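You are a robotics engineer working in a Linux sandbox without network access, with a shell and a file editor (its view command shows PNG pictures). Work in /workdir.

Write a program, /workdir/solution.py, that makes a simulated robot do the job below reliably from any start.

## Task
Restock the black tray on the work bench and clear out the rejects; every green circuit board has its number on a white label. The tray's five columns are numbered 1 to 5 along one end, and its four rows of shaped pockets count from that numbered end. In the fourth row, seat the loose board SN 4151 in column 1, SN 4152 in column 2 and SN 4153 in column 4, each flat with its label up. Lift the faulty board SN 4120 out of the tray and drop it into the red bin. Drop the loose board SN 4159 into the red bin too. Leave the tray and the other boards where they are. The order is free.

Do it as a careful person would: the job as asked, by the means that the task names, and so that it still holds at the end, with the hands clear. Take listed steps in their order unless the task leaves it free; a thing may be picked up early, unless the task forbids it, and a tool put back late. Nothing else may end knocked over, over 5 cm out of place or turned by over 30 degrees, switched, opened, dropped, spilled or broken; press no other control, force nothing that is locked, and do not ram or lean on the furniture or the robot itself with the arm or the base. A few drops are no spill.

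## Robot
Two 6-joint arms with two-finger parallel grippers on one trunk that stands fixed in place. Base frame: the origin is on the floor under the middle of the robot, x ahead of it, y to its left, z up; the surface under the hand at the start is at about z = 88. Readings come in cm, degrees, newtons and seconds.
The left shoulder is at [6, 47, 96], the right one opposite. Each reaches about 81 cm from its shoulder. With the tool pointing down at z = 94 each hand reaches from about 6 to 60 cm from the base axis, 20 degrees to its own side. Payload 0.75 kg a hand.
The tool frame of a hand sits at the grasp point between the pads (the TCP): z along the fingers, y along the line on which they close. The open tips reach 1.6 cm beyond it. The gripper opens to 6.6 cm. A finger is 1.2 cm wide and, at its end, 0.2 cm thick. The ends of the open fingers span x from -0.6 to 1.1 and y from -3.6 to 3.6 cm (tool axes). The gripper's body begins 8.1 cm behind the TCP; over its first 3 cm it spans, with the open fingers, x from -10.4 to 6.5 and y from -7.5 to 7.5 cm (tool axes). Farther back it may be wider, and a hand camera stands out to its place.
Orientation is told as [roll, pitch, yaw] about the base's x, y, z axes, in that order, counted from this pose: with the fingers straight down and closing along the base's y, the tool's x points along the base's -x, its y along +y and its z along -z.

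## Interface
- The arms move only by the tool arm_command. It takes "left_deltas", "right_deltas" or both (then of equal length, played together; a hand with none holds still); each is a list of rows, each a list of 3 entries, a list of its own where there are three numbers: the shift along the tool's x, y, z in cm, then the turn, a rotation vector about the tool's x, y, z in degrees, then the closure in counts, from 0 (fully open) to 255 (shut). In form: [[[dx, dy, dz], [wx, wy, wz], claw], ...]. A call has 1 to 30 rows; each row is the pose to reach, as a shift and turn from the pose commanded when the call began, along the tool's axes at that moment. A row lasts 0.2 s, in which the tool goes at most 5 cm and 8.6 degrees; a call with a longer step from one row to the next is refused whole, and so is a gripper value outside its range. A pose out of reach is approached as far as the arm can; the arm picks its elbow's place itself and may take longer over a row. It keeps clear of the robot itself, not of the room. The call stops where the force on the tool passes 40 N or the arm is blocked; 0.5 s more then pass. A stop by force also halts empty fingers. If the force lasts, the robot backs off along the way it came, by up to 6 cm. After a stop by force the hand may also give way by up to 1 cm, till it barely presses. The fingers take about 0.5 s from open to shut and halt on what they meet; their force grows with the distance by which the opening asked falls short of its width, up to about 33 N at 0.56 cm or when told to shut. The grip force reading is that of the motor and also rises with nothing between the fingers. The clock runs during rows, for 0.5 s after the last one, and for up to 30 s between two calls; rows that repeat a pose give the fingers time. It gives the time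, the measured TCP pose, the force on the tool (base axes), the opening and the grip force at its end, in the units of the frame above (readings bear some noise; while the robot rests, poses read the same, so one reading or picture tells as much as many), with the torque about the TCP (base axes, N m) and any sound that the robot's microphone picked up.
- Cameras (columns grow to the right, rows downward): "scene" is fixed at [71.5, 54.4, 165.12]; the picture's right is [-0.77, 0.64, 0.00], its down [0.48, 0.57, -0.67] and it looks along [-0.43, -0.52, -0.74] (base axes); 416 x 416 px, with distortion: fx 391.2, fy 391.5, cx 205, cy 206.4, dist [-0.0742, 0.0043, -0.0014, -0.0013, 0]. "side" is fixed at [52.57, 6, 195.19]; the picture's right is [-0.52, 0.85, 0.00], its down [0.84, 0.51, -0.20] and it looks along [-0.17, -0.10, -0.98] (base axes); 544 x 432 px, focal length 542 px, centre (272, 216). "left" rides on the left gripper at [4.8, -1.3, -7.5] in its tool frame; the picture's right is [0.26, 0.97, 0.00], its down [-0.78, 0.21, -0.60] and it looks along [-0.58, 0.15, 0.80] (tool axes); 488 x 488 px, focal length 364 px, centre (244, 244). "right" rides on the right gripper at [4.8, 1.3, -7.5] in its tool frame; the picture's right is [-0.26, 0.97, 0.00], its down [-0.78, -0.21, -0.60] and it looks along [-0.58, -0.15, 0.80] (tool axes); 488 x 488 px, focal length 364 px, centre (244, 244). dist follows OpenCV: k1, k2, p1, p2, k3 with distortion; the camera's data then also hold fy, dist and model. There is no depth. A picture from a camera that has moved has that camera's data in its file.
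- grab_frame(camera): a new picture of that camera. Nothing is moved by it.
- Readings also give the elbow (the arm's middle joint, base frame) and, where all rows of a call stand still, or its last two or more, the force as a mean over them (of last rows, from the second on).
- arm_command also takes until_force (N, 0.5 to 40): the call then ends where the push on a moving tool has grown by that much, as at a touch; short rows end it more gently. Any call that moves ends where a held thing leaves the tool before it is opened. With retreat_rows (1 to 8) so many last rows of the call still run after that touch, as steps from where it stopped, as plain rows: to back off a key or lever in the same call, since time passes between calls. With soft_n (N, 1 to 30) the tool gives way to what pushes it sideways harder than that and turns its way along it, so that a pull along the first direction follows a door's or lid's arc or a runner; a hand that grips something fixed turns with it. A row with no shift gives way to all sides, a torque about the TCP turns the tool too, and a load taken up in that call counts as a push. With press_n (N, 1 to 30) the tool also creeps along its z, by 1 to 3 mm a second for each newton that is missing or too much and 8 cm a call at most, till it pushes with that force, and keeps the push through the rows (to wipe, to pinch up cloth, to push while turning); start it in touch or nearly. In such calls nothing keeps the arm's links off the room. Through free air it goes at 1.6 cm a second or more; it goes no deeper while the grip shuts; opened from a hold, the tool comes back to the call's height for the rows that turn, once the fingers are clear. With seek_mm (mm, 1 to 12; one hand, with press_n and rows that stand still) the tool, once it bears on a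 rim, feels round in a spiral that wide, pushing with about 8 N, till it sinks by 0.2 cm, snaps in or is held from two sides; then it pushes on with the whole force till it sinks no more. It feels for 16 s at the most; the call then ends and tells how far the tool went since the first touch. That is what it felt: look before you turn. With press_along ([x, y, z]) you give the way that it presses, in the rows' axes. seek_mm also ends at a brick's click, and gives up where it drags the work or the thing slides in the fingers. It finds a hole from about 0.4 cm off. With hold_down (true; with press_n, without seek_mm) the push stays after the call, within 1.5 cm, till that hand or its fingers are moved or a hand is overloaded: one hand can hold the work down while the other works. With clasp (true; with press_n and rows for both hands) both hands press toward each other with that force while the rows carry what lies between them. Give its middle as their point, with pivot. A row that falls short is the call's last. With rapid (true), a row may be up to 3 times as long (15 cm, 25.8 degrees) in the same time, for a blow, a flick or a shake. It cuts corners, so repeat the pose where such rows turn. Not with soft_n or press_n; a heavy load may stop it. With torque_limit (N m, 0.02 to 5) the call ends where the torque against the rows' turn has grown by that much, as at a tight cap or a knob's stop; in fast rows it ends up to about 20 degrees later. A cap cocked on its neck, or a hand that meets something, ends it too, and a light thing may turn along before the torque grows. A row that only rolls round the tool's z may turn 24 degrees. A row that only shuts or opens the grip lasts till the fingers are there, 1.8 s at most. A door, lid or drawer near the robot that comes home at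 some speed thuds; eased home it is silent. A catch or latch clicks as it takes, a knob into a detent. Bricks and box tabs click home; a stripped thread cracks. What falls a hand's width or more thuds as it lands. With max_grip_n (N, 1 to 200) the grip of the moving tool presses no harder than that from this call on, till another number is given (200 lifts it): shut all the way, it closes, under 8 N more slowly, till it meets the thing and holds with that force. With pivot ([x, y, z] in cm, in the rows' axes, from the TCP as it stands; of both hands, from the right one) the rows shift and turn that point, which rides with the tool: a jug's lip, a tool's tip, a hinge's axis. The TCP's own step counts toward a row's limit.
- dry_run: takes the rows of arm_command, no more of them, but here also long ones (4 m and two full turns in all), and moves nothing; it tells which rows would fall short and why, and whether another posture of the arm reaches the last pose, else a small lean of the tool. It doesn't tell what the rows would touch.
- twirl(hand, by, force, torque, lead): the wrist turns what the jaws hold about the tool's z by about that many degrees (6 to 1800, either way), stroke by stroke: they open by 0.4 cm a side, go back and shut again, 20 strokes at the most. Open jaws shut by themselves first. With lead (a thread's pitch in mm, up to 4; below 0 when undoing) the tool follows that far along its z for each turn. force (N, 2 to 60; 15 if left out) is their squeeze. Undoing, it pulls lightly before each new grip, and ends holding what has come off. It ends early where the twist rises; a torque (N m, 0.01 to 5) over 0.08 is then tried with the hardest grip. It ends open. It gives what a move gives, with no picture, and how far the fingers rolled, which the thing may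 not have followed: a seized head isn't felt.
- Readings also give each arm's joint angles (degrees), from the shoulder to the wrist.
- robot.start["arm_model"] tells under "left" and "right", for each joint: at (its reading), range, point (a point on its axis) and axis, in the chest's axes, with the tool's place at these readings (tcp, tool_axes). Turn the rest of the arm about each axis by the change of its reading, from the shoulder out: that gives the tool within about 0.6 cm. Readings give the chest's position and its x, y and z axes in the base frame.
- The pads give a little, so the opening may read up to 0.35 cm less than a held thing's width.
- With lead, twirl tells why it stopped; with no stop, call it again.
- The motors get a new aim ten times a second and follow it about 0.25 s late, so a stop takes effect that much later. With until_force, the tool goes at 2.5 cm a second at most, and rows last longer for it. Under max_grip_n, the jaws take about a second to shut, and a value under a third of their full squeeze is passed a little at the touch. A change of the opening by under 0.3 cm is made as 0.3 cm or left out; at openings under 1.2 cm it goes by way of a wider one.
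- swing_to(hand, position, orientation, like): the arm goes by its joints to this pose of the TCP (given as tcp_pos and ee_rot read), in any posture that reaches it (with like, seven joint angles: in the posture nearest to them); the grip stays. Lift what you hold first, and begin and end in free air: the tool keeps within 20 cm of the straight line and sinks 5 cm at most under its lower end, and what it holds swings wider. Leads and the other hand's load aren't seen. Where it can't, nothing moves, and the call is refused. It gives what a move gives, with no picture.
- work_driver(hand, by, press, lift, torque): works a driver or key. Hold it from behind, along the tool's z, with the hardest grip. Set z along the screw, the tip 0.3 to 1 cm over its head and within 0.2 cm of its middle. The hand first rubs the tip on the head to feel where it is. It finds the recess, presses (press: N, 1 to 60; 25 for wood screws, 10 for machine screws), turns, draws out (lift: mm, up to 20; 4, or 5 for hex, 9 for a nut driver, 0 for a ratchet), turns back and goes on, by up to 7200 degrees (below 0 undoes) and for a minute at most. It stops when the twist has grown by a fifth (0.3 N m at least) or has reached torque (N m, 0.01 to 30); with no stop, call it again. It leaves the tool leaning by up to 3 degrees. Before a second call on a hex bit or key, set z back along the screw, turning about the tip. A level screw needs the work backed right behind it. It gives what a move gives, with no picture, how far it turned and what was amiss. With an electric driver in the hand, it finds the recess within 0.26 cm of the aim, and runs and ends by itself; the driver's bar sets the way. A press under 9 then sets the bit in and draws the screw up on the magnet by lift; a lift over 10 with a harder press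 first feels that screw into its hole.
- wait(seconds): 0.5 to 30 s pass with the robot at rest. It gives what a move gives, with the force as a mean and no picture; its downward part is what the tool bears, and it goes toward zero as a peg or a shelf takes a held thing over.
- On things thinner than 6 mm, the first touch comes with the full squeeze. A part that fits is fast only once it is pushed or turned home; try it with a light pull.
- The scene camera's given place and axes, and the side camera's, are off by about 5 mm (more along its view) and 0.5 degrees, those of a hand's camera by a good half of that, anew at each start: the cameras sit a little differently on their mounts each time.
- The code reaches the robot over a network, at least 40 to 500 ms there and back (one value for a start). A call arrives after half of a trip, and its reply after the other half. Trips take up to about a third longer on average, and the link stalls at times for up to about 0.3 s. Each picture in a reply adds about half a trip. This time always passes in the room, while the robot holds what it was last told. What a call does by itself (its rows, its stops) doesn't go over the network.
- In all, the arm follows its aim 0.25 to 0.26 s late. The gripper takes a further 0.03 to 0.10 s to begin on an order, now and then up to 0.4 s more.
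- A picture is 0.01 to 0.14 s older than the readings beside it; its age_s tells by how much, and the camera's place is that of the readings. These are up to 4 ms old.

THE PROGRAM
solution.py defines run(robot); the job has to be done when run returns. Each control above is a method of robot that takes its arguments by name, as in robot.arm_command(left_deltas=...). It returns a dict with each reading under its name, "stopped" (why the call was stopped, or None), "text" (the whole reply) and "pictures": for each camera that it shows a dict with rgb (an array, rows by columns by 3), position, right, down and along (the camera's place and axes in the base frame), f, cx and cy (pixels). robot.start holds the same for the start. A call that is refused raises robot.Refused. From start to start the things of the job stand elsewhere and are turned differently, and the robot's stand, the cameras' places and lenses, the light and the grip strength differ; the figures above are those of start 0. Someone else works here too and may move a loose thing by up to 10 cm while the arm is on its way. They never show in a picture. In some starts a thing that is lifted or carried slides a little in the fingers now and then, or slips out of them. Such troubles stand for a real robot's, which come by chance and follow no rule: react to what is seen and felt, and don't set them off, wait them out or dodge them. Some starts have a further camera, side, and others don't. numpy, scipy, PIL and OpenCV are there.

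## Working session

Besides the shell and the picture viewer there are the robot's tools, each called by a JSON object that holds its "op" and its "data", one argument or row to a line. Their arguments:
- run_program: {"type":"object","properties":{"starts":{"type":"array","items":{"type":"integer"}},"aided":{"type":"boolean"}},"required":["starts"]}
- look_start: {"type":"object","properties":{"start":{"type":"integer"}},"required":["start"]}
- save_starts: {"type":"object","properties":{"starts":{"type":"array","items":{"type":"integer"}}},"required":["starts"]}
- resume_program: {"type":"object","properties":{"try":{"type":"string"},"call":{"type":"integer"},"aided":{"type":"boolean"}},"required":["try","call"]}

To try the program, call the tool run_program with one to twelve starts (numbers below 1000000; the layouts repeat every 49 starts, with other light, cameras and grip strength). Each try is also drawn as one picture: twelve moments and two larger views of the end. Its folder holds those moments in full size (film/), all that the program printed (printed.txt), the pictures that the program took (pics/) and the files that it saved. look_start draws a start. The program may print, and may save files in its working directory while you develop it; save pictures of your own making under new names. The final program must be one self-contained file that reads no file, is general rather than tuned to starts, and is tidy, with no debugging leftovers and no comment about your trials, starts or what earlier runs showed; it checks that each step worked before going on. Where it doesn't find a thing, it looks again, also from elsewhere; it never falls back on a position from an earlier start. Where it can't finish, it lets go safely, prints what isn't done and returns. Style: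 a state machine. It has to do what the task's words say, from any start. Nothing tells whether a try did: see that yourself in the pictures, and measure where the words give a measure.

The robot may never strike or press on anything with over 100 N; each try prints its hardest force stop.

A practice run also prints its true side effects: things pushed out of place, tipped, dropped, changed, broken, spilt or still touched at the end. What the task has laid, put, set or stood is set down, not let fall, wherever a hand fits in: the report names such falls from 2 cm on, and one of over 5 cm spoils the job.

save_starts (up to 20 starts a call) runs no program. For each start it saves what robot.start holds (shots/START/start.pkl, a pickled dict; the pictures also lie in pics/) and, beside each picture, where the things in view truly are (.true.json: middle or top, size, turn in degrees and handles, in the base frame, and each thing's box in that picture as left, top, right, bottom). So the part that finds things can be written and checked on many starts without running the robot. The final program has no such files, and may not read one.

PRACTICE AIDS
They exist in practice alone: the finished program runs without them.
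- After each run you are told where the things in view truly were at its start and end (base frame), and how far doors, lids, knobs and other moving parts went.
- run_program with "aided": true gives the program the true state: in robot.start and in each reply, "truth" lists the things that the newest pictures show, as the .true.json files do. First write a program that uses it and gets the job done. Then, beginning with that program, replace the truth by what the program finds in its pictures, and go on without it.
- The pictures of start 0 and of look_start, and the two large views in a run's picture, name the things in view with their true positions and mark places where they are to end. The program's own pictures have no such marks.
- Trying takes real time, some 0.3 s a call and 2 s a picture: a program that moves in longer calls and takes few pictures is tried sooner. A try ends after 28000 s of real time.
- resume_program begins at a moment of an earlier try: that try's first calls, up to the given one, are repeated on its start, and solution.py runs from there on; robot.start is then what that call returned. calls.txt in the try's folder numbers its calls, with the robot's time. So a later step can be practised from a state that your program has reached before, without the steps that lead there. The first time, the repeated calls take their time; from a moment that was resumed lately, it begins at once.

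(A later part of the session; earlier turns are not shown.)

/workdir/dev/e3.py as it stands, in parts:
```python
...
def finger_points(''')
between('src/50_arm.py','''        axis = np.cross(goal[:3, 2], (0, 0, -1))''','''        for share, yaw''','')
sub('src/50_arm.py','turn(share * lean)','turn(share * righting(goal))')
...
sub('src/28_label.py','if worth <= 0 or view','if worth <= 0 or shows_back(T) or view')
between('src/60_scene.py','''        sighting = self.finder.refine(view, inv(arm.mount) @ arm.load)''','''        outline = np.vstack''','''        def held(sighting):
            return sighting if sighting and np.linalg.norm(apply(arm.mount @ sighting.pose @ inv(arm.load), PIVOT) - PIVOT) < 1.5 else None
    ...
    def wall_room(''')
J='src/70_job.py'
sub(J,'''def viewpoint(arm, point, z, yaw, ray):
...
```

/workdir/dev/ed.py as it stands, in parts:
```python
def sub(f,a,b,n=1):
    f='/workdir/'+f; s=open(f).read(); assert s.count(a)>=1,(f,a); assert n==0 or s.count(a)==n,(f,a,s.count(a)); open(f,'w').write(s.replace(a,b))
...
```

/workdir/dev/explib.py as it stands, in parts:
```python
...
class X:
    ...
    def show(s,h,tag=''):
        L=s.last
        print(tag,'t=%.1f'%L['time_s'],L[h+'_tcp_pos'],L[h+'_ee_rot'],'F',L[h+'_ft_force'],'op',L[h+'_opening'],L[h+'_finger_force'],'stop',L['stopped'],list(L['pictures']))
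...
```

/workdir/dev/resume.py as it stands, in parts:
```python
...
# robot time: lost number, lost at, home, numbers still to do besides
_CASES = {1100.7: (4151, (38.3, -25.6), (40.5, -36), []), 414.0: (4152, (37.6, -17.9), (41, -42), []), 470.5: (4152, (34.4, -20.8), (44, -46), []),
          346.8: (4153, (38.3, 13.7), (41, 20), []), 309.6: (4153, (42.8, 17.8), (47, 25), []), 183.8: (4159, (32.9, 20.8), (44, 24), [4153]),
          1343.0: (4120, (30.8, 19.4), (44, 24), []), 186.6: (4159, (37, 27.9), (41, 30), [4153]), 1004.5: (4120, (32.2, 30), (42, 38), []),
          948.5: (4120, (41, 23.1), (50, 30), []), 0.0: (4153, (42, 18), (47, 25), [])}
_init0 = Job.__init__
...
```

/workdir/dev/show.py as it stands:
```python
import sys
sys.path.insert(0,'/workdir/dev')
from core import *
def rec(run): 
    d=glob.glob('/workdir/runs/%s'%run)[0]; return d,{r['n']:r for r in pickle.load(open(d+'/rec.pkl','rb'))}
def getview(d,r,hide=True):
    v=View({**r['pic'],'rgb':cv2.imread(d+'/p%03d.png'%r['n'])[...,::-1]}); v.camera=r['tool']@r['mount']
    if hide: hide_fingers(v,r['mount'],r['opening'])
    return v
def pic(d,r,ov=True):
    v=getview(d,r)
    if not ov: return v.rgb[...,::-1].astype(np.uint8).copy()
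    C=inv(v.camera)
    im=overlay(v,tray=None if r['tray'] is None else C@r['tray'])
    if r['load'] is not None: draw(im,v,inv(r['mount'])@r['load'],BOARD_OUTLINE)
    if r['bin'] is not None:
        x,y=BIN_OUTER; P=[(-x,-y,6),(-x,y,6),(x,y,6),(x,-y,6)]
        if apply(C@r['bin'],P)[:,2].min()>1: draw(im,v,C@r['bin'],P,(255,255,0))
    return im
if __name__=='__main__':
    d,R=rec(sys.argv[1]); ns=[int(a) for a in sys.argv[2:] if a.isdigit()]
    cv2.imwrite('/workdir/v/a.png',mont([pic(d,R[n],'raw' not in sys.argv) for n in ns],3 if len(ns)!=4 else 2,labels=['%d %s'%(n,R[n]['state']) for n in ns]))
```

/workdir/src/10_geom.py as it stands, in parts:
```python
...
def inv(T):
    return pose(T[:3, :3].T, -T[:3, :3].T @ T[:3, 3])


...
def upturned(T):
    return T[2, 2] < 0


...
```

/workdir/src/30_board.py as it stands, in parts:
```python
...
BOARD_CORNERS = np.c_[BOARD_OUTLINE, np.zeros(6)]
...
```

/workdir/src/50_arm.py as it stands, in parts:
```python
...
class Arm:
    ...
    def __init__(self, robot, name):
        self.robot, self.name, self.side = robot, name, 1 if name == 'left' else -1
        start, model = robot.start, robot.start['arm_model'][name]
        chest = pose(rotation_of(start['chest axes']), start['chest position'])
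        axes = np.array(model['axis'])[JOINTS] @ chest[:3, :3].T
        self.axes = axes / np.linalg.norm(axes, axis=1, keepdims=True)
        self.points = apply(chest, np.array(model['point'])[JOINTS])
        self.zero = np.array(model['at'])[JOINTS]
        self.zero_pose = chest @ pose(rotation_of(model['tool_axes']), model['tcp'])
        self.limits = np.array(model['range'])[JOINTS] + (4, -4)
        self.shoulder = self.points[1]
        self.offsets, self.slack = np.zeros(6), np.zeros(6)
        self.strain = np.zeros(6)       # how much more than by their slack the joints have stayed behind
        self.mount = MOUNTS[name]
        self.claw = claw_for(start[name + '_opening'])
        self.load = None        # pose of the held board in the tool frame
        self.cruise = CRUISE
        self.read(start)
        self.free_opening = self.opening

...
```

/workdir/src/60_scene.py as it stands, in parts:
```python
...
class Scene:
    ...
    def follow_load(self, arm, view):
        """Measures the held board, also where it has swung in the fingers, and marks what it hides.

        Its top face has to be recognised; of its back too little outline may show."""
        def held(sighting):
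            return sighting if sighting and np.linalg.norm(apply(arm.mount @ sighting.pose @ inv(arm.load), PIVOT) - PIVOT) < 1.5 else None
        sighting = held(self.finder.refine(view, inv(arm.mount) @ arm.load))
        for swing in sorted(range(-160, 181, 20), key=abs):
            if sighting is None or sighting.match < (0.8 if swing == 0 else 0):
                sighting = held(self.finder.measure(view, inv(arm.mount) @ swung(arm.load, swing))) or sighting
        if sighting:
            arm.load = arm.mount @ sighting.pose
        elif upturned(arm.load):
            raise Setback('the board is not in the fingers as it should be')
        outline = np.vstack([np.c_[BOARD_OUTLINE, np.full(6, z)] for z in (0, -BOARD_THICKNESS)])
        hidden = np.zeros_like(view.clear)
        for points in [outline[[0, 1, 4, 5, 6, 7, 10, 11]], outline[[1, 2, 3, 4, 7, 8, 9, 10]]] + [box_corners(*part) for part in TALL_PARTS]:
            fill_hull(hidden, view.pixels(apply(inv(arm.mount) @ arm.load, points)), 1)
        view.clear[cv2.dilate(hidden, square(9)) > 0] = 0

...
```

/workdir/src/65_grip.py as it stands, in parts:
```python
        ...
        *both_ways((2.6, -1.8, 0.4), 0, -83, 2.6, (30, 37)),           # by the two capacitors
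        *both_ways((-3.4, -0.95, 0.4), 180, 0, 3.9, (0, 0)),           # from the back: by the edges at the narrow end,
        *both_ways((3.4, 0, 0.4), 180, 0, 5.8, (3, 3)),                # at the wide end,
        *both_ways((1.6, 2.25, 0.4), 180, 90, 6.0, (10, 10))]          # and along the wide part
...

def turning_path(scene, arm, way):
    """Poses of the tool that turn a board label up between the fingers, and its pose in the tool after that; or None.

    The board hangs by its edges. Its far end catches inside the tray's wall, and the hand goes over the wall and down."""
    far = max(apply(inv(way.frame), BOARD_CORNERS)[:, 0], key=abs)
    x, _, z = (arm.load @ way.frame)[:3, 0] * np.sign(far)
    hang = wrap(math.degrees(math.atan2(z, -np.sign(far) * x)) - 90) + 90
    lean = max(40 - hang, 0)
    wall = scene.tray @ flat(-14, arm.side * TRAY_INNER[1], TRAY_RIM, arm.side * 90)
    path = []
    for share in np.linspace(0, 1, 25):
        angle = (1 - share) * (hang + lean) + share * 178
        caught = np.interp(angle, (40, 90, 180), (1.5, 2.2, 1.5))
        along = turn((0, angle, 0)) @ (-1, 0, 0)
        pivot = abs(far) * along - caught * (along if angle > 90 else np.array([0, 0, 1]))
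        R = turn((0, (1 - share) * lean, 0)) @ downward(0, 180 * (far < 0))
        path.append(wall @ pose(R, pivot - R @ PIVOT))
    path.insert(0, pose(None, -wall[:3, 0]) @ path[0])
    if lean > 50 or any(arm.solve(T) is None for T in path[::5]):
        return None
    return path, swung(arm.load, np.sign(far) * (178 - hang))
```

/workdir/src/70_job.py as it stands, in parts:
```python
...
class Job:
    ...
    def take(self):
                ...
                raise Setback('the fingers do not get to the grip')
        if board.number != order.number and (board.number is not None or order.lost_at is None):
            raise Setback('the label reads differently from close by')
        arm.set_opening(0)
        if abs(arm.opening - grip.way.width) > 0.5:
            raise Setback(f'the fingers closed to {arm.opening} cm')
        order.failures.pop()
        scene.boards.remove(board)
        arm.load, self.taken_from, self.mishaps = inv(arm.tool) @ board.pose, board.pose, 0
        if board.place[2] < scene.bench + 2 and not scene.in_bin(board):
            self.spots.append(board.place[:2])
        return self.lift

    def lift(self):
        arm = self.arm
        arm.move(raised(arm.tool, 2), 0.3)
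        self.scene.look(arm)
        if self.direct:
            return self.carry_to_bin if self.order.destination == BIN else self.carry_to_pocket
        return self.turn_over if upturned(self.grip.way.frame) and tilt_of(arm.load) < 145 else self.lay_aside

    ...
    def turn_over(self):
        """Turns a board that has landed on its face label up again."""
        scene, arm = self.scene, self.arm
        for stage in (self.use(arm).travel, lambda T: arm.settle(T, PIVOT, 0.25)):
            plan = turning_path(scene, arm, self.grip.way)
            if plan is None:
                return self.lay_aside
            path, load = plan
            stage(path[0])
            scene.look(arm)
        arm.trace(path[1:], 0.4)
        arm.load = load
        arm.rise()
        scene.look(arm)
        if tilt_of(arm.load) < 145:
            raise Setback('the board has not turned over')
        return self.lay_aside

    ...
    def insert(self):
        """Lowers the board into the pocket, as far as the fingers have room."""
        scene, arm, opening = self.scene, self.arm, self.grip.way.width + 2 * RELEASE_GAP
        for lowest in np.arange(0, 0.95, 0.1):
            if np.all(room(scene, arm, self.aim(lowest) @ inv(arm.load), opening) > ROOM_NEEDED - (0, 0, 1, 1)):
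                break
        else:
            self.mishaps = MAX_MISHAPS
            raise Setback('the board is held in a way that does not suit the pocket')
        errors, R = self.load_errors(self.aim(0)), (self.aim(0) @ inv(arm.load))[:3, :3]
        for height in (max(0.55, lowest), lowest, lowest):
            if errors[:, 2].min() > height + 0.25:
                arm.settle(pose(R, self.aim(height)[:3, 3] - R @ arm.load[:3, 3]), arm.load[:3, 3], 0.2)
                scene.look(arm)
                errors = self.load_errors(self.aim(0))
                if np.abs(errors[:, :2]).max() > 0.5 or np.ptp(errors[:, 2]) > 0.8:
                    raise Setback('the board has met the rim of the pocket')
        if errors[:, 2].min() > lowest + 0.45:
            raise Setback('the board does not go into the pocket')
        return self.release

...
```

```bash
cd /workdir && grep -v "play n" runs/013_start12/log.txt | sed -n '/INSPECT/,$p' | cut -c1-200 | head -70
```

```text
  41 1224.1 INSPECT 
  44 1240.7   p17 r tcp[ 46.95 -40.1   99.02] op6.58 
  44 1240.7     watch True None [ 43.77 -37.66  88.77] rpy[-179.9    3.9   52.2] d0.27 tip [ 0.82 -2.18  9.21] w11[-4.  20.  -0.5]
  44 1240.7 PREPARE 4151
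  44 1240.7     grip None
  44 1240.7     grip ('right', '0.0 5.10', '[0. 0. 0.] w6[0. 0. 0.]', array([ 3.56,  3.99,  9.11, 17.3 ]))
  44 1240.7 APPROACH 4151
  47 1249.7   p18 r tcp[ 41.3  -39.2   99.29] op6.58 tray d[-0.27 -0.29 -0.09] 0.53 sd[0.13 0.15 0.15] 
  47 1249.7     watch True None [ 43.76 -37.71  88.93] rpy[-179.9    4.1   52.3] d0.18 tip [-0.38  0.09  8.87] w6[ 0.1 -0.2  0.3]
  48 1251.9     regrip 0.0 5.1 [0. 0. 0.] w6[0. 0. 0.] [ 3.83  4.7   9.29 17.21] in pocket [  5.93 -44.05  -2.15]
  48 1251.9 TAKE 4151
  50 1255.1   p19 r tcp[ 41.44 -39.35  93.23] op5.09 
  50 1255.1     watch True None [ 43.69 -37.65  88.91] rpy[179.8   4.1  52.5] d0.10 tip [ 0.01 -0.2   2.86] w6[-0.2 -0.2  0.2]
  56 1263.6   p20 r tcp[ 41.14 -39.33  91.35] op5.09 
  56 1263.6     watch True None [ 43.64 -37.65  88.89] rpy[179.9   4.1  52.5] d0.05 tip [ 0.04 -0.01  0.99] w6[ 0.4 -1.2 -0.1]
  60 1268.7   p21 r tcp[ 41.05 -39.41  90.14] op5.09 
  60 1268.7     watch True None [ 43.66 -37.66  88.87] rpy[179.8   3.9  52.4] d0.02 tip [-0.03  0.07 -0.2 ] w6[-0.5  0.2 -0. ]
  61 1271.0 LIFT 4151
  63 1273.5   p22 r tcp[ 40.88 -39.4   91.87] op3.78 tip@board[-0.05  0.02 -0.22] w6[-0.4  0.2 -0.5] 
  63 1273.5 TURN_OVER 4151
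  67 1289.4   p23 r tcp[ 40.94 -21.41 104.14] op3.78 tray d[0.12 0.04 0.16] 0.46 sd[0.04 0.03 0.12] tip@board[-0.07  0.01 -0.19] w6[-0.7  0.5 -0.6] 
  69 1292.7   p24 r tcp[ 41.08 -21.49  99.63] op3.78 tray d[-0.07 -0.04 -0.06] 0.06 sd[0.03 0.03 0.08] tip@board[-0.06  0.02 -0.2 ] w6[-0.8  0.3 -0.4] 
  73 1304.8   p25 r tcp[ 41.24 -34.75  99.08] op3.78 tray d[ 0.  0. -0.] 0.00 sd[0.06 0.03 0.16] the board is not in the fingers as it should be
  73 1304.8 SETBACK turn_over the board is not in the fingers as it should be
  73 1304.8 RECOVER 4151
  73 1304.8 LIFT 4151
  75 1307.9   p26 r tcp[ 41.22 -34.72 101.11] op3.78 tray d[ 0.  0. -0.] 0.00 sd[0.06 0.03 0.16] the board is not in the fingers as it should be
  75 1307.9 SETBACK lift the board is not in the fingers as it should be
  75 1307.9 RECOVER 4151
  75 1307.9 LIFT 4151
  77 1311.1   p27 r tcp[ 41.22 -34.71 103.2 ] op3.78 tray d[ 0.  0. -0.] 0.00 sd[0.06 0.03 0.16] the board is not in the fingers as it should be
  77 1311.1 SETBACK lift the board is not in the fingers as it should be
  77 1311.1 RECOVER 4151
  77 1311.1 LAY_ASIDE 4151
  86 1348.1 INSPECT 4151
  92 1373.5   p28 r tcp[ 43.9  -41.59  99.06] op6.58 
  92 1373.5     watch True 4151 [ 45.02 -37.8   87.93] rpy[ 0.4  0.5 -0.1] d1.32 tip [1.88 2.22 9.26] w0[-0.3 19.9 -0.3]
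  92 1373.5 PREPARE 4151
  92 1373.5     grip ('right', '0.0 2.91', '[0. 0. 0.] w0[0. 0. 0.]', array([ 3.47,  3.28,  8.74, 17.82]))
  94 1377.9   p29 r tcp[ 37.8  -27.07 101.07] op6.58 tray d[0.06 0.14 0.11] 0.16 sd[0.02 0.01 0.07] 
  96 1381.1   p30 r tcp[ 34.53 -24.26  99.22] op6.58 tray d[-0.03  0.2   0.06] 0.14 sd[0.03 0.03 0.07] 
  96 1381.1     green 0.0
  96 1381.1 APPROACH 4151
  98 1385.4   p31 r tcp[ 41.69 -39.04  99.19] op6.58 
  98 1385.4     watch True 4151 [ 45.07 -37.61  87.89] rpy[0.1 0.1 0. ] d0.20 tip [0.1  0.01 9.19] w0[0.6 0.4 0. ]
  99 1387.7     regrip 0.0 2.91 [0. 0. 0.] w0[0. 0. 0.] [ 3.51  3.12  8.7  17.88] in pocket [  7.23 -44.3   -3.37]
  99 1387.7 TAKE 4151
 101 1391.1   p32 r tcp[ 41.78 -38.83  92.94] op2.88 
 101 1391.1     watch True 4151 [ 45.01 -37.6   87.93] rpy[ 0.1 -0.   0.1] d0.07 tip [-0.07  0.19  2.9 ] w0[-0.1 -0.   0.1]
 104 1395.5   p33 r tcp[ 41.55 -38.87  91.03] op2.88 
 104 1395.5     watch True 4151 [ 44.98 -37.58  87.93] rpy[ 0.3 -0.1  0.1] d0.03 tip [-0.04  0.03  1.  ] w0[-1.7  0.2  0.1]
 107 1399.2   p34 r tcp[ 41.57 -38.84  89.9 ] op2.88 
 107 1399.2     watch True 4151 [ 44.95 -37.58  87.91] rpy[0.1 0.1 0.1] d0.04 tip [-0.05  0.06 -0.12] w0[-0.9  0.1  0.1]
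 108 1401.6 LIFT 4151
 110 1404.0   p35 r tcp[ 41.34 -38.92  91.73] op1.58 tip@board[-0.05 -0.02 -0.14] w0[-0.6 -0.   0.1] 
 110 1404.0 CARRY_TO_POCKET 4151
 113 1411.8   p36 r tcp[ 34.2  -24.07  99.6 ] op1.58 tray d[ 0.01  0.01 -0.01] 0.07 sd[0.02 0.02 0.07] tip@board[-0.04 -0.01 -0.15] w0[-0.7 -0.1  0. ] 
 113 1411.8 LINE_UP 4151
 115 1414.7   p37 r tcp[ 34.35 -23.89  96.51] op1.58 tray d[-0.04  0.01  0.05] 0.13 sd[0.02 0.03 0.07] tip@board[-0.04 -0.01 -0.16] w0[-0.7 -0.1  0. ] 
 115 1414.7     errors h3.20 mean [0.09 0.12 0.13] max [0.1  0.13 0.16] zmin 0.07
 118 1418.8   p38 r tcp[ 34.21 -24.06  94.87] op1.58 tray d[-0.   -0.03 -0.03] 0.11 sd[0.02 0.03 0.07] tip@board[-0.04 -0.01 -0.16] w0[-0.7 -0.1  0. ] 
 118 1418.8     errors h1.75 mean [-0.02  0.02  0.01] max [0.02 0.03 0.11] zmin -0.11
 118 1418.8 INSERT 4151
 118 1418.8     errors h-0.00 mean [-0.02  0.02  1.76] max [0.02 0.03 1.83] zmin 1.64
 120 1421.4   p39 r tcp[ 34.28 -23.98  93.57] op1.58 tip@board[-0.06 -0.02 -0.1 ] w0[-0.4  0.1  0.1] 
 120 1421.4     errors h-0.00 mean [0.04 0.03 0.35] max [0.06 0.07 0.38] zmin 0.29
 122 1423.3   p40 r tcp[ 34.25 -24.01  93.21] op1.58 tip@board[-0.06 -0.02 -0.11] w0[-0.4 -0.   0.1] 
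 122 1423.3     errors h-0.00 mean [-0.01 -0.01 -0.05] max [0.02 0.03 0.11] zmin -0.11
 122 1423.3 RELEASE 4151
 126 1430.8   p41 r tcp[ 34.07 -24.08  99.13] op2.18 tray d[ 0.02  0.04 -0.01] 0.17 sd[0.02 0.02 0.06] 
```

```bash
cd /workdir && python3 dev/show.py 013_start12 21 22 23 24 25 26; python3 - <<'E'
import sys; sys.path.insert(0,'dev')
from show import *
d,R=rec('013_start12')
for n in (22,23,24,25,26,27):
    r=R[n]; print(n,r['tool'][:3,3],[ (t['centre'],t.get('tilt'),t.get('yaw')) for t in r['truth'] if t['name']=='circuit board' and (t['centre'][2]>93 or t['centre'][2]<91.5)],[t['centre'] for t in r['truth'] if t['name']=='bench tray'])
E
```

```text
22 [ 40.88 -39.4   91.87] [([43.3, -37.9, 90.3], 176, -39.0), ([34.8, 23.1, 90.4], 11, 178.0), ([34.5, 21.0, 89.1], 0, -5.0)] []
23 [ 40.94 -21.41 104.14] [([39.8, -23.1, 101.1], 140, -180.0), ([34.8, 23.1, 90.4], 11, 178.0), ([34.5, 21.0, 89.1], 0, -5.0)] [[54.9, -8.7, 91.7]]
24 [ 41.08 -21.49  99.63] [([39.9, -23.0, 96.6], 139, 180.0), ([34.8, 23.1, 90.4], 11, 178.0), ([34.5, 21.0, 89.1], 0, -5.0)] [[54.9, -8.7, 91.7]]
25 [ 41.24 -34.75  99.08] [([40.0, -30.1, 98.5], 11, 180.0), ([34.8, 23.1, 90.4], 11, 178.0), ([34.5, 21.0, 89.1], 0, -5.0)] []
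26 [ 41.22 -34.72 101.11] [([39.9, -30.0, 100.5], 11, -180.0), ([34.8, 23.1, 90.4], 11, 178.0), ([34.5, 21.0, 89.1], 0, -5.0)] []
27 [ 41.22 -34.71 103.2 ] [([39.9, -30.0, 102.6], 11, -180.0), ([34.8, 23.1, 90.4], 11, 178.0), ([34.5, 21.0, 89.1], 0, -5.0)] []
```

View /workdir/v/a.png

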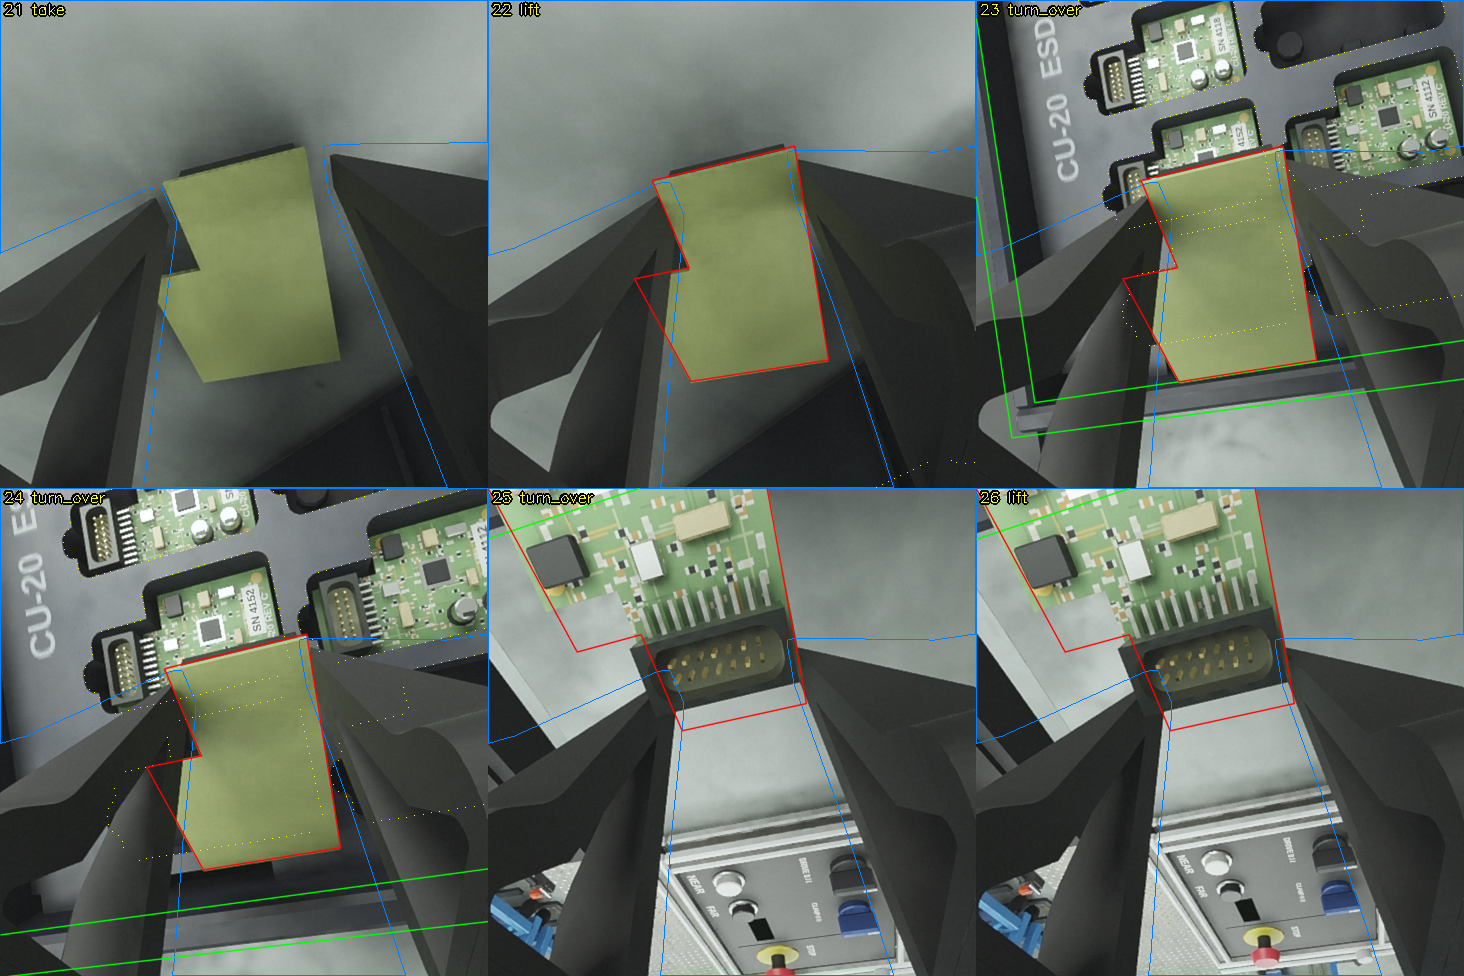

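```bash
cd /workdir && cat > dev/e4.py <<'E'
from ed import *
sub('src/65_grip.py','(-3.4, -0.95, 0.4), 180','(-2.9, -0.95, 0.4), 180')
sub('src/65_grip.py','(3.4, 0, 0.4), 180, 0, 5.8, (3, 3)),                ','(2.7, 0, 0.4), 180, 0, 5.8, (3, 3)),                ')
sub('src/60_scene.py','elif upturned(arm.load):','elif not upturned(arm.way.frame):')
sub('src/60_scene.py','Its top face has to be recognised; of its back too little outline may show.','One that is held by its edges may show too little of itself; there the opening has to tell that it is held.')
sub('src/50_arm.py','''        self.load = None        # pose of the held board in the tool frame
''','''        self.load = self.way = None     # the held board's pose in the tool frame, and the way in which it is held
''')
J='src/70_job.py'
sub(J,'''        arm.load, self.taken_from, self.mishaps = inv(arm.tool) @ board.pose, board.pose, 0
''','''        arm.load, arm.way = inv(arm.tool) @ board.pose, grip.way
        self.taken_from, self.mishaps = board.pose, 0
''')
sub(J,'upturned(self.grip.way.frame) and','upturned(arm.way.frame) and')
sub(J,'turning_path(scene, arm, self.grip.way)','turning_path(scene, arm)')
sub(J,'self.grip.way.width','self.arm.way.width',0)
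sub('src/65_grip.py','def turning_path(scene, arm, way):','def turning_path(scene, arm):')
sub('src/65_grip.py','inv(way.frame), BOARD_CORNERS','inv(arm.way.frame), BOARD_CORNERS')
sub('src/65_grip.py','(arm.load @ way.frame)','(arm.load @ arm.way.frame)')
R='dev/resume.py'
sub(R,'(41, -42)','(39.15, -40.4)'); sub(R,'(44, -46)','(35.9, -37.6)'); sub(R,'(41, 20)','(42.3, 21.35)'); sub(R,'(42.8, 17.8), (47, 25)','(42.8, 17.8), (47.2, 26.1)'); sub(R,'(42, 18), (47, 25)','(42, 18), (46.8, 23.7)')
E
cd dev && python3 e4.py && cd .. && python3 build.py dev resume.py
```

```text
2146 lines
```

{"op": "resume_program", "data": {
  "try": "012_start23",
  "call": 148,
  "aided": true
}}

```text
start 23: the program ran to its end; ended at 679 s after 157 calls; force stops 1, the hardest at 40 N; side effects: none; picture: runs/014_start23/film.png
truly, at the start (base frame, cm): circuit board middle [51.0, -27.8, 88.7], turned 88.0 degrees; bench tray pocket D1 top [37.6, -14.7, 91.1], turned 90.0 degrees; circuit board middle [33.0, -32.2, 88.7], turned 88.0 degrees; bench tray pocket D2 top [37.6, -7.4, 91.2], turned 90.0 degrees; circuit board middle [47.0, 26.0, 88.7], turned 90.0 degrees; bench tray pocket D4 top [37.6, 7.3, 91.3], turned 90.0 degrees; circuit board middle [37.6, 14.6, 92.0], turned 90.0 degrees; rework bin middle [35.0, 37.7, 91.0], turned -89.0 degrees; circuit board middle [47.0, 35.0, 88.7], turned 90.0 degrees; circuit board middle [37.6, 0.0, 91.9], turned 90.0 degrees; circuit board middle [48.8, 14.6, 92.0], turned 90.0 degrees; circuit board middle [48.9, -7.4, 91.9], turned 90.0 degrees; circuit board middle [48.8, 7.3, 92.0], turned 90.0 degrees; tester power switch middle [59.7, 26.0, 96.6], turned to 0.0 degrees (shut 0.0, open 90.0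); circuit board middle [60.0, 14.6, 92.0], turned 90.0 degrees; bench tray middle [55.0, -0.1, 91.9], turned 90.0 degrees
truly, at the end (base frame, cm): circuit board middle [51.0, -27.8, 88.7], turned 88.0 degrees; bench tray pocket D1 top [37.6, -14.8, 91.1], turned 90.0 degrees; circuit board middle [33.0, -32.2, 88.7], turned 88.0 degrees; bench tray pocket D2 top [37.6, -7.4, 91.2], turned 90.0 degrees; circuit board middle [37.7, 7.2, 92.0], turned 90.0 degrees; bench tray pocket D4 top [37.6, 7.3, 91.3], turned 90.0 degrees; circuit board middle [37.6, 14.6, 92.0], turned 90.0 degrees; rework bin middle [35.0, 37.7, 91.0], turned -89.0 degrees; circuit board middle [47.6, 44.0, 88.7], turned 85.0 degrees; white near button middle [34.4, -53.0, 90.4], slid to -0.0 (shut 0.0, open 0.4); black far button middle [34.4, -58.0, 90.4], slid to -0.0 (shut 0.0, open 0.4); drive switch middle [44.5, -53.5, 90.9], turned to 0.0 degrees (shut 0.0, open 90.0); clamp switch middle [44.5, -61.0, 90.9], turned to 0.0 degrees (shut 0.0, open 90.0); green start button middle [59.5, 44.0, 96.1], slid to -0.0 (shut 0.0, open 0.4); red stop button middle [35.5, -69.5, 91.8], slid to 0.0 (shut 0.0, open 0.7); tester power switch middle [59.7, 26.0, 96.6], turned to 0.0 degrees (shut 0.0, open 90.0)
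truly, parts that move: tester power switch turns from 0 (shut) to 90 (open) degrees: 0 at the start, 0 to 0 on the way, 0 at the end; green start button slides from 0 (shut) to 4 (open) mm: -0 at the start, -0 to -0 on the way, -0 at the end; white near button slides from 0 (shut) to 4 (open) mm: -0 at the start, -0 to -0 on the way, -0 at the end; black far button slides from 0 (shut) to 4 (open) mm: -0 at the start, -0 to -0 on the way, -0 at the end; drive switch turns from 0 (shut) to 90 (open) degrees: 0 at the start, 0 to 0 on the way, 0 at the end; clamp switch turns from 0 (shut) to 90 (open) degrees: 0 at the start, 0 to 0 on the way, 0 at the end; red stop button slides from 0 (shut) to 7 (open) mm: 0 at the start, 0 to 0 on the way, 0 at the end
Setback in lay_aside: the left arm was stopped: stopped in row 1 (left hand): the force on the tool passed its limit at 40 N (the readings are from after the stop); the commanded pose is now the measured one
Setback in take: a finger has met something
The job is done.
pics 45 calls 157 sim 678 real 511
```

{"op": "resume_program", "data": {
  "try": "012_start33",
  "call": 69,
  "aided": true
}}

```text
start 33: the program ran to its end; ended at 653 s after 175 calls; force stops 0; side effects: none; picture: runs/015_start33/film.png
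truly, at the start (base frame, cm): circuit board middle [45.6, -38.0, 88.7], turned 90.0 degrees; bench tray pocket D1 top [35.2, -26.7, 91.1], turned 90.0 degrees; circuit board middle [31.2, -47.3, 88.7], turned -16.0 degrees; bench tray pocket D2 top [35.2, -19.4, 91.1], turned 90.0 degrees; circuit board middle [44.6, 14.0, 88.7], turned 90.0 degrees; bench tray pocket D4 top [35.2, -4.7, 91.1], turned 90.0 degrees; circuit board middle [35.2, 2.7, 91.8], turned 90.0 degrees; rework bin middle [29.1, 20.2, 91.0], turned -177.0 degrees; circuit board middle [44.6, 23.0, 88.7], turned 90.0 degrees; circuit board middle [35.2, -12.0, 91.8], turned 90.0 degrees; circuit board middle [46.5, -19.4, 91.8], turned 90.0 degrees; green start button middle [54.5, 39.0, 96.1], slid to -0.0 (shut 0.0, open 0.4); circuit board middle [46.4, -4.6, 91.8], turned 90.0 degrees; bench tray middle [52.6, -12.0, 91.7], turned 90.0 degrees; circuit board middle [57.6, -26.7, 91.8], turned 89.0 degrees; circuit board middle [46.4, 2.7, 91.8], turned 90.0 degrees
truly, at the end (base frame, cm): circuit board middle [45.6, -38.0, 88.7], turned 90.0 degrees; bench tray pocket D1 top [35.2, -26.7, 91.1], turned 90.0 degrees; circuit board middle [31.2, -47.3, 88.7], turned -16.0 degrees; bench tray pocket D2 top [35.2, -19.3, 91.1], turned 90.0 degrees; circuit board middle [35.4, -4.7, 91.8], turned 90.0 degrees; bench tray pocket D4 top [35.2, -4.6, 91.1], turned 90.0 degrees; circuit board middle [35.1, 2.7, 91.8], turned 90.0 degrees; rework bin middle [29.1, 20.2, 91.0], turned -177.0 degrees; circuit board middle [28.4, 20.3, 88.9], turned 78.0 degrees; white near button middle [29.4, -58.0, 90.4], slid to -0.0 (shut 0.0, open 0.4); drive switch middle [39.5, -58.5, 90.9], turned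 to 0.0 degrees (shut 0.0, open 90.0); green start button middle [54.5, 39.0, 96.1], slid to -0.0 (shut 0.0, open 0.4); black far button middle [29.4, -63.0, 90.4], slid to -0.0 (shut 0.0, open 0.4); clamp switch middle [39.5, -66.0, 90.9], turned to 0.0 degrees (shut 0.0, open 90.0); circuit board middle [46.4, -19.4, 91.8], turned 90.0 degrees; circuit board middle [57.6, -26.7, 91.8], turned 89.0 degrees
truly, parts that move: green start button slides from 0 (shut) to 4 (open) mm: -0 at the start, -0 to -0 on the way, -0 at the end; tester power switch turns from 0 (shut) to 90 (open) degrees: 0 at the start, 0 to 0 on the way, 0 at the end; white near button slides from 0 (shut) to 4 (open) mm: -0 at the start, -0 to -0 on the way, -0 at the end; drive switch turns from 0 (shut) to 90 (open) degrees: 0 at the start, 0 to 0 on the way, 0 at the end; black far button slides from 0 (shut) to 4 (open) mm: -0 at the start, -0 to -0 on the way, -0 at the end; clamp switch turns from 0 (shut) to 90 (open) degrees: 0 at the start, 0 to 0 on the way, 0 at the end; test probes slides from 0 (shut) to 3 (open) mm: -0 at the start, -0 to -0 on the way, -0 at the end
Setback in take: something is in the left hand's way
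Setback in carry_to_bin: the bin is not in sight
The job is done.
pics 53 calls 175 sim 653 real 573
```

{"op": "resume_program", "data": {
  "try": "011_start27",
  "call": 92,
  "aided": true
}}

```text
start 27: the program ran to its end; ended at 407 s after 91 calls; force stops 0; side effects: none; picture: runs/016_start27/film.png
truly, at the start (base frame, cm): circuit board middle [52.9, -32.5, 88.7], turned 18.0 degrees; bench tray pocket D1 top [37.6, -16.9, 91.1], turned 90.0 degrees; circuit board middle [39.5, -40.5, 88.7], turned 120.0 degrees; bench tray pocket D2 top [37.6, -9.6, 91.1], turned 90.0 degrees; circuit board middle [47.0, 23.8, 88.7], turned 90.0 degrees; bench tray pocket D4 top [37.6, 5.1, 91.1], turned 90.0 degrees; circuit board middle [37.6, 12.5, 91.8], turned 90.0 degrees; rework bin middle [34.5, 28.8, 91.0], turned -90.0 degrees; circuit board middle [47.0, 32.8, 88.7], turned 90.0 degrees; red stop button middle [35.5, -69.5, 91.8], slid to 0.0 (shut 0.0, open 0.7); black far button middle [34.4, -58.0, 90.4], slid to -0.0 (shut 0.0, open 0.4); white near button middle [34.4, -53.0, 90.4], slid to -0.0 (shut 0.0, open 0.4); clamp switch middle [44.5, -61.0, 90.9], turned to 0.0 degrees (shut 0.0, open 90.0); circuit board middle [37.6, -2.2, 91.8], turned 90.0 degrees; drive switch middle [44.5, -53.5, 90.9], turned to 0.0 degrees (shut 0.0, open 90.0); circuit board middle [48.8, 12.5, 91.8], turned 90.0 degrees
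truly, at the end (base frame, cm): circuit board middle [52.9, -32.5, 88.7], turned 18.0 degrees; bench tray pocket D1 top [37.6, -16.9, 91.1], turned 90.0 degrees; circuit board middle [39.5, -40.5, 88.7], turned 120.0 degrees; bench tray pocket D2 top [37.6, -9.6, 91.1], turned 90.0 degrees; circuit board middle [37.7, 5.1, 91.8], turned 90.0 degrees; bench tray pocket D4 top [37.6, 5.1, 91.1], turned 90.0 degrees; circuit board middle [37.6, 12.5, 91.8], turned 90.0 degrees; rework bin middle [34.4, 28.8, 91.0], turned -91.0 degrees; circuit board middle [34.7, 26.7, 89.1], turned -3.0 degrees; white near button middle [34.4, -53.0, 90.4], slid to -0.0 (shut 0.0, open 0.4); black far button middle [34.4, -58.0, 90.4], slid to -0.0 (shut 0.0, open 0.4); drive switch middle [44.5, -53.5, 90.9], turned to 0.0 degrees (shut 0.0, open 90.0); clamp switch middle [44.5, -61.0, 90.9], turned to 0.0 degrees (shut 0.0, open 90.0); green start button middle [59.5, 44.0, 96.1], slid to -0.0 (shut 0.0, open 0.4); red stop button middle [35.5, -69.5, 91.8], slid to 0.0 (shut 0.0, open 0.7); tester power switch middle [59.7, 26.0, 96.6], turned to 0.0 degrees (shut 0.0, open 90.0)
truly, parts that move: red stop button slides from 0 (shut) to 7 (open) mm: 0 at the start, 0 to 0 on the way, 0 at the end; black far button slides from 0 (shut) to 4 (open) mm: -0 at the start, -0 to -0 on the way, -0 at the end; white near button slides from 0 (shut) to 4 (open) mm: -0 at the start, -0 to -0 on the way, -0 at the end; clamp switch turns from 0 (shut) to 90 (open) degrees: 0 at the start, 0 to 0 on the way, 0 at the end; drive switch turns from 0 (shut) to 90 (open) degrees: 0 at the start, 0 to 0 on the way, 0 at the end; green start button slides from 0 (shut) to 4 (open) mm: -0 at the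 start, -0 to -0 on the way, -0 at the end; tester power switch turns from 0 (shut) to 90 (open) degrees: 0 at the start, 0 to 0 on the way, 0 at the end
The job is done.
pics 32 calls 91 sim 407 real 281
```

```bash
cd /workdir; grep -v "play n" runs/014_start23/log.txt | sed -n '/TURN_OVER/,/LIFT/p' | cut -c1-210 | head -50; echo; grep -v "play n" runs/015_start33/log.txt | sed -n '/INSPECT/,$p' | cut -c1-210 | grep -A60 "PREPARE 4159" | head -90
```

```text
  63  456.4 TURN_OVER 4153
  66  464.0   p23 l tcp[ 41.37  13.29 104.79] op3.78 tray d[ 0.18 -0.1  -0.07] 0.39 sd[0.09 0.1  0.12] tip@board[ 0.05  0.01 -0.13] w7[ 0.  -4.3 -0. ] 
  69  468.4   p24 l tcp[41.44 13.25 99.94] op3.78 tray d[-0.06  0.02 -0.04] 0.11 sd[0.06 0.07 0.06] tip@board[ 0.03  0.   -0.12] w7[ 0.4 -4.1  0.2] 
  73  480.3   p25 l tcp[41.32 25.25 98.69] op3.78 tray d[-0.09  0.02  0.16] 0.39 sd[0.09 0.12 0.14] tip@board[ 0.65 -0.05  1.42] w7[ -1.2 171.3  -5.4] 
  73  480.3 LAY_ASIDE 4153
  79  496.9 STOPPED stopped in row 1 (left hand): the force on the tool passed its limit at 40 N (the readings are from after the stop); the commanded pose is now the measured one
  79  496.9 SETBACK lay_aside the left arm was stopped: stopped in row 1 (left hand): the force on the tool passed its limit at 40 N (the readings are from after the stop); the commanded pose is now the measure
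  79  496.9 RECOVER 4153
  81  501.8 INSPECT 4153
  88  526.9   p26 l tcp[49.57 30.9  99.51] op6.58 
  88  526.9     watch True 4153 [49.4  27.97 87.81] rpy[   0.5    0.1 -174.1] d2.88 tip [0.97 3.03 9.84] w0[-0.9 19.7  6.6]
  88  526.9 PREPARE 4153
  88  526.9     grip ('left', '0.0 2.91', '[0. 0. 0.] w0[0. 0. 0.]', array([2.03, 1.83, 8.39, 5.67]))
  92  542.6   p27 l tcp[ 34.77   7.3  103.28] op6.58 tray d[ 0.05 -0.18 -0.04] 0.11 sd[0.02 0.01 0.03] 
  94  545.1   p28 l tcp[34.43  5.89 99.2 ] op6.58 tray d[ 0.06  0.   -0.07] 0.17 sd[0.02 0.01 0.03] 
  94  545.1     green 0.0
  94  545.1 APPROACH 4153
  98  560.6   p29 l tcp[52.69 29.66 99.17] op6.58 
  98  560.6     watch True 4153 [49.37 27.94 87.79] rpy[   0.2   -0.1 -174.1] d0.04 tip [ 0.02 -0.04  9.28] w0[-0.1  0.9 -0.1]
  99  562.5     regrip 0.0 2.91 [0. 0. 0.] w0[0. 0. 0.] [2.17 1.77 8.36 5.57] in pocket [11.28 13.39 -3.44]
  99  562.5 TAKE 4153
 101  565.5   p30 l tcp[52.85 29.7  94.11] op2.77 
 101  565.5     watch True 4153 [49.38 27.9  87.73] rpy[  -0.1   -0.2 -174.2] d0.08 tip [ 0.13 -0.23  4.28] w0[ 1.4  0.9 -0.2]
 101  565.5 SETBACK take a finger has met something
 101  565.5 RECOVER 4153
 103  570.1 INSPECT 4153
 106  574.3   p31 l tcp[49.34 31.21 99.14] op6.58 
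 106  574.3     watch True 4153 [49.37 27.97 87.8 ] rpy[   0.4   -0.3 -174.1] d0.10 tip [ 0.07 -2.88  9.53] w4[-0.9 20.   7. ]
 106  574.3 PREPARE 4153
 106  574.3     grip ('left', '9.0 4.77', '[0. 0. 0.] w2[0. 0. 0.]', array([2.53, 1.65, 8.29, 5.71]))
 109  583.1   p32 l tcp[ 39.13   9.65 102.21] op6.58 tray d[0.02 0.04 0.07] 0.51 sd[0.01 0.01 0.02] 
 111  585.6   p33 l tcp[34.8   6.21 99.06] op6.58 tray d[-0.07 -0.04  0.01] 0.13 sd[0.02 0.01 0.03] 
 111  585.6     green 0.0
 111  585.6 APPROACH 4153
 115  600.5   p34 l tcp[52.16 29.17 99.27] op6.58 
 115  600.5     watch True 4153 [49.34 27.97 87.76] rpy[   0.4   -0.7 -174.2] d0.04 tip [0.25 0.1  9.44] w2[-0.6  0.1  0.2]
 116  602.6     regrip 9.0 4.77 [0. 0. 0.] w2[0. 0. 0.] [2.3  1.41 8.19 5.62] in pocket [11.28 13.38 -3.7 ]
 116  602.6 TAKE 4153
 119  607.3   p35 l tcp[52.34 29.22 92.51] op4.79 
 119  607.3     watch True 4153 [49.38 27.96 87.77] rpy[   0.3   -0.7 -174.2] d0.04 tip [ 0.03 -0.01  2.68] w2[0.1 0.1 0.1]
 122  610.9   p36 l tcp[52.33 29.25 90.87] op4.79 
 122  610.9     watch True 4153 [49.37 27.97 87.77] rpy[   0.3   -0.7 -174.1] d0.01 tip [-0.01 -0.03  1.03] w2[-0.1  0.6  0.2]
 129  619.7   p37 l tcp[52.17 29.22 89.86] op4.73 
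 129  619.7     watch True 4153 [49.39 27.98 87.74] rpy[   0.2   -0.8 -174.2] d0.04 tip [ 0.15 -0.02  0.06] w2[-0.3  1.   0.2]
 130  621.6 LIFT 4153

  47  329.9 PREPARE 4159
  49  336.4   p19 l tcp[ 33.    19.69 111.38] op6.55 
  49  336.4     bin True True [29.08 20.22] 3
  49  336.4     grip ('left', '0.0 5.10', '[0. 0. 0.] w6[0. 0. 0.]', array([4.03, 3.89, 9.1 , 7.13]))
  49  336.4 APPROACH 4159
  53  353.3   p20 l tcp[46.9  19.17 98.83] op6.55 
  53  353.3     watch True None [45.1  20.51 88.97] rpy[-177.9    4.1  163.4] d0.09 tip [-0.28  0.16  8.39] w6[0.3 0.  0.4]
  54  355.6     regrip 0.0 5.1 [0. 0. 0.] w6[0. 0. 0.] [4.03 3.81 9.06 6.91] in pocket [10.07 17.74 -2.43]
  54  355.6 TAKE 4159
  56  358.6   p21 l tcp[47.01 18.99 92.94] op5.05 
  56  358.6     watch True None [45.1  20.46 88.95] rpy[-178.3    4.2  163.4] d0.05 tip [0.   0.04 2.53] w6[-0.4 -0.3  0.1]
  63  368.3   p22 l tcp[47.05 19.01 91.52] op5.05 
  63  368.3     watch True None [45.1  20.48 88.89] rpy[-178.2    4.1  163.4] d0.06 tip [0.05 0.   1.18] w6[-1.   0.3  0.1]
  66  374.3 SETBACK take something is in the left hand's way
  66  374.3 RECOVER 4159
  68  379.9 INSPECT 4159
  75  405.8   p23 l tcp[45.96 23.85 99.52] op6.55 
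  75  405.8     watch True None [45.05 20.53 88.93] rpy[-177.9    4.4  163.4] d0.08 tip [-0.07 -2.24  9.64] w11[-4.  18.4 -1.4]
  75  405.8 PREPARE 4159
  77  412.2   p24 l tcp[ 32.88  19.95 111.88] op6.55 
  77  412.2     bin True True [29.02 20.26] 3
  77  412.2     grip ('left', '4.3 6.60', '[-0.   -0.02  0.  ] w8[ 0.1 -1.1  0. ]', array([ 1.02,  1.81,  8.55, 12.09]))
  77  412.2 APPROACH 4159
  81  429.6   p25 l tcp[41.85 21.71 99.33] op6.55 
  81  429.6     watch True None [45.1  20.52 88.97] rpy[-178.1    4.8  163.5] d0.07 tip [-0.45  0.15  9.34] w8[-0.2 -1.5  0.3]
  81  429.6     regrip 4.3 6.6 [-0.   -0.02  0.  ] w8[ 0.1 -1.1  0. ] [ 1.02  1.95  8.6  12.16] in pocket [10.07 17.75 -2.42]
  81  429.6 TAKE 4159
  83  433.4   p26 l tcp[41.96 21.56 92.74] op6.55 
  83  433.4     watch True None [45.08 20.45 88.94] rpy[-178.3    4.4  163.4] d0.08 tip [-0.04 -0.04  2.79] w8[-0.1 -0.9  0.3]
  89  442.0   p27 l tcp[42.07 21.46 91.01] op6.55 
  89  442.0     watch True None [45.08 20.45 88.91] rpy[-178.3    4.4  163.4] d0.03 tip [-0.   -0.05  1.07] w8[ 0.5 -2.2  0.2]
  95  449.9   p28 l tcp[42.14 21.39 90.03] op6.55 
  95  449.9     watch True None [45.06 20.45 88.91] rpy[-178.3    4.4  163.5] d0.01 tip [ 0.   -0.05  0.07] w8[ 0.8 -3.2  0.2]
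  96  452.2 LIFT 4159
  98  454.6   p29 l tcp[42.26 21.41 91.66] op5.68 tip@board[0.01 0.01 0.04] w8[ 0.4 -3.1 -0.3] 
  98  454.6 CARRY_TO_BIN 4159
 101  462.4   p30 l tcp[ 26.04  20.12 100.36] op5.68 tip@board[ 0.04  0.03 -0.01] w8[-0.  -2.9 -0.4] 
 101  462.4     bin_is_at False 6.625 0.8125
 103  466.1   p31 l tcp[ 25.33  13.19 111.8 ] op5.68 tray d[0.29 0.01 0.08] 0.41 sd[0.19 0.22 0.42] tip@board[ 0.04  0.02 -0.  ] w8[ 0.  -3.1 -0.4] 
 103  466.1     bin False False [29.05 24.68] 0
 108  489.1   p32 l tcp[ 21.86  28.26 111.72] op5.68 tip@board[0.   0.02 0.04] w8[0.6 0.2 0.2] 
 108  489.1     bin False False [30.99 25.78] 6
 112  506.4   p33 l tcp[ 36.41  20.15 111.46] op5.68 tray d[-0.01  0.05 -0.27] 0.32 sd[0.1  0.11 0.24] tip@board[-0.01  0.02  0.05] w8[-0.2  4.1  0.2] 
 112  506.4     bin False False [29.72 25.88] 0
 115  517.1   p34 l tcp[ 21.12  22.69 116.7 ] op5.68 tip@board[-0.01  0.02  0.05] w8[0.1 3.6 0.4] 
 115  517.1     bin False False [29.2  20.12] 3
 115  517.1 SETBACK carry_to_bin the bin is not in sight
 115  517.1 RECOVER 4159
 115  517.1 LIFT 4159
 117  520.1   p35 l tcp[ 21.03  22.77 118.75] op5.68 tip@board[-0.01  0.02  0.06] w8[0.2 3.5 0.4] 
 117  520.1 CARRY_TO_BIN 4159
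 119  525.0   p36 l tcp[ 26.13  19.89 100.1 ] op5.68 tip@board[0.   0.03 0.02] w8[0.  3.8 0.2] 
 119  525.0     bin_is_at True 8.4375 2.25
 119  525.0 DROP 4159
 124  534.8   p37 l tcp[26.11 20.07 99.14] op6.61 
 124  534.8     green 43.9
 124  534.8 SEARCH 4159
 128  550.5   p38 l tcp[ 33.36  19.8  111.63] op6.61 
 128  550.5     bin True True [29.08 20.27] 2
 128  550.5 INSPECT 4159
 131  559.9   p39 l tcp[42.5  12.46 99.6 ] op6.61 tray d[-0.16  0.02 -0.01] 0.10 sd[0.04 0.05 0.06] 
 131  559.9     watch True 4153 [44.63 14.01 88.06] rpy[ 0.3  0.1 -0.1] d0.13 tip [-0.09  1.57  9.56] w0[-10.3  10.7   1.9]
 131  559.9 PREPARE 4153
 131  559.9     grip ('left', '4.5 2.81', '[0.   0.06 0.03] w0[  6.5 -16.1   0.9]', array([0.79, 1.95, 6.36, 8.16]))
 134  566.4   p40 l tcp[ 28.7    3.   105.19] op6.61 tray d[-0.04 -0.06  0.07] 0.24 sd[0.04 0.03 0.05] 
 136  570.2   p41 l tcp[ 31.97  -5.41 100.09] op6.61 tray d[-0.04  0.13 -0.18] 0.17 sd[0.04 0.04 0.06] 
 136  570.2     green 0.0
 136  570.2 APPROACH 4153
 138  575.1   p42 l tcp[41.57 13.03 99.24] op6.61 tray d[ 0.07  0.   -0.03] 0.05 sd[0.05 0.08 0.08] 
 138  575.1     watch True 4153 [44.64 14.09 87.96] rpy[ 0.4  0.3 -0.3] d0.13 tip [0.19 0.08 9.14] w0[  7.1 -16.6   0.9]
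 139  577.6     regrip 4.3 2.83 [0.   0.03 0.04] w0[  6.7 -15.8   0.9] [0.8  1.58 6.31 8.04] in pocket [ 9.43 11.28 -3.18]
 139  577.6 TAKE 4153
 142  582.4   p43 l tcp[41.39 13.22 92.86] op2.81 
 142  582.4     watch True 4153 [44.64 14.05 87.99] rpy[ 0.3  0.2 -0.3] d0.05 tip [ 0.   -0.04  2.73] w0[  6.7 -16.1   1. ]
 144  585.1   p44 l tcp[41.45 13.18 91.33] op2.81 
 144  585.1     watch True 4153 [44.6  14.07 87.98] rpy[ 0.3  0.5 -0.4] d0.04 tip [0.06 0.04 1.19] w0[  7.1 -15.6   1.1]
 146  587.7   p45 l tcp[41.44 13.18 90.05] op2.81 
 146  587.7     watch True 4153 [44.58 14.07 87.99] rpy[ 0.3  0.6 -0.5] d0.02 tip [ 0.05  0.03 -0.1 ] w0[  7.8 -14.8   0.8]
 147  590.0 LIFT 4153
```

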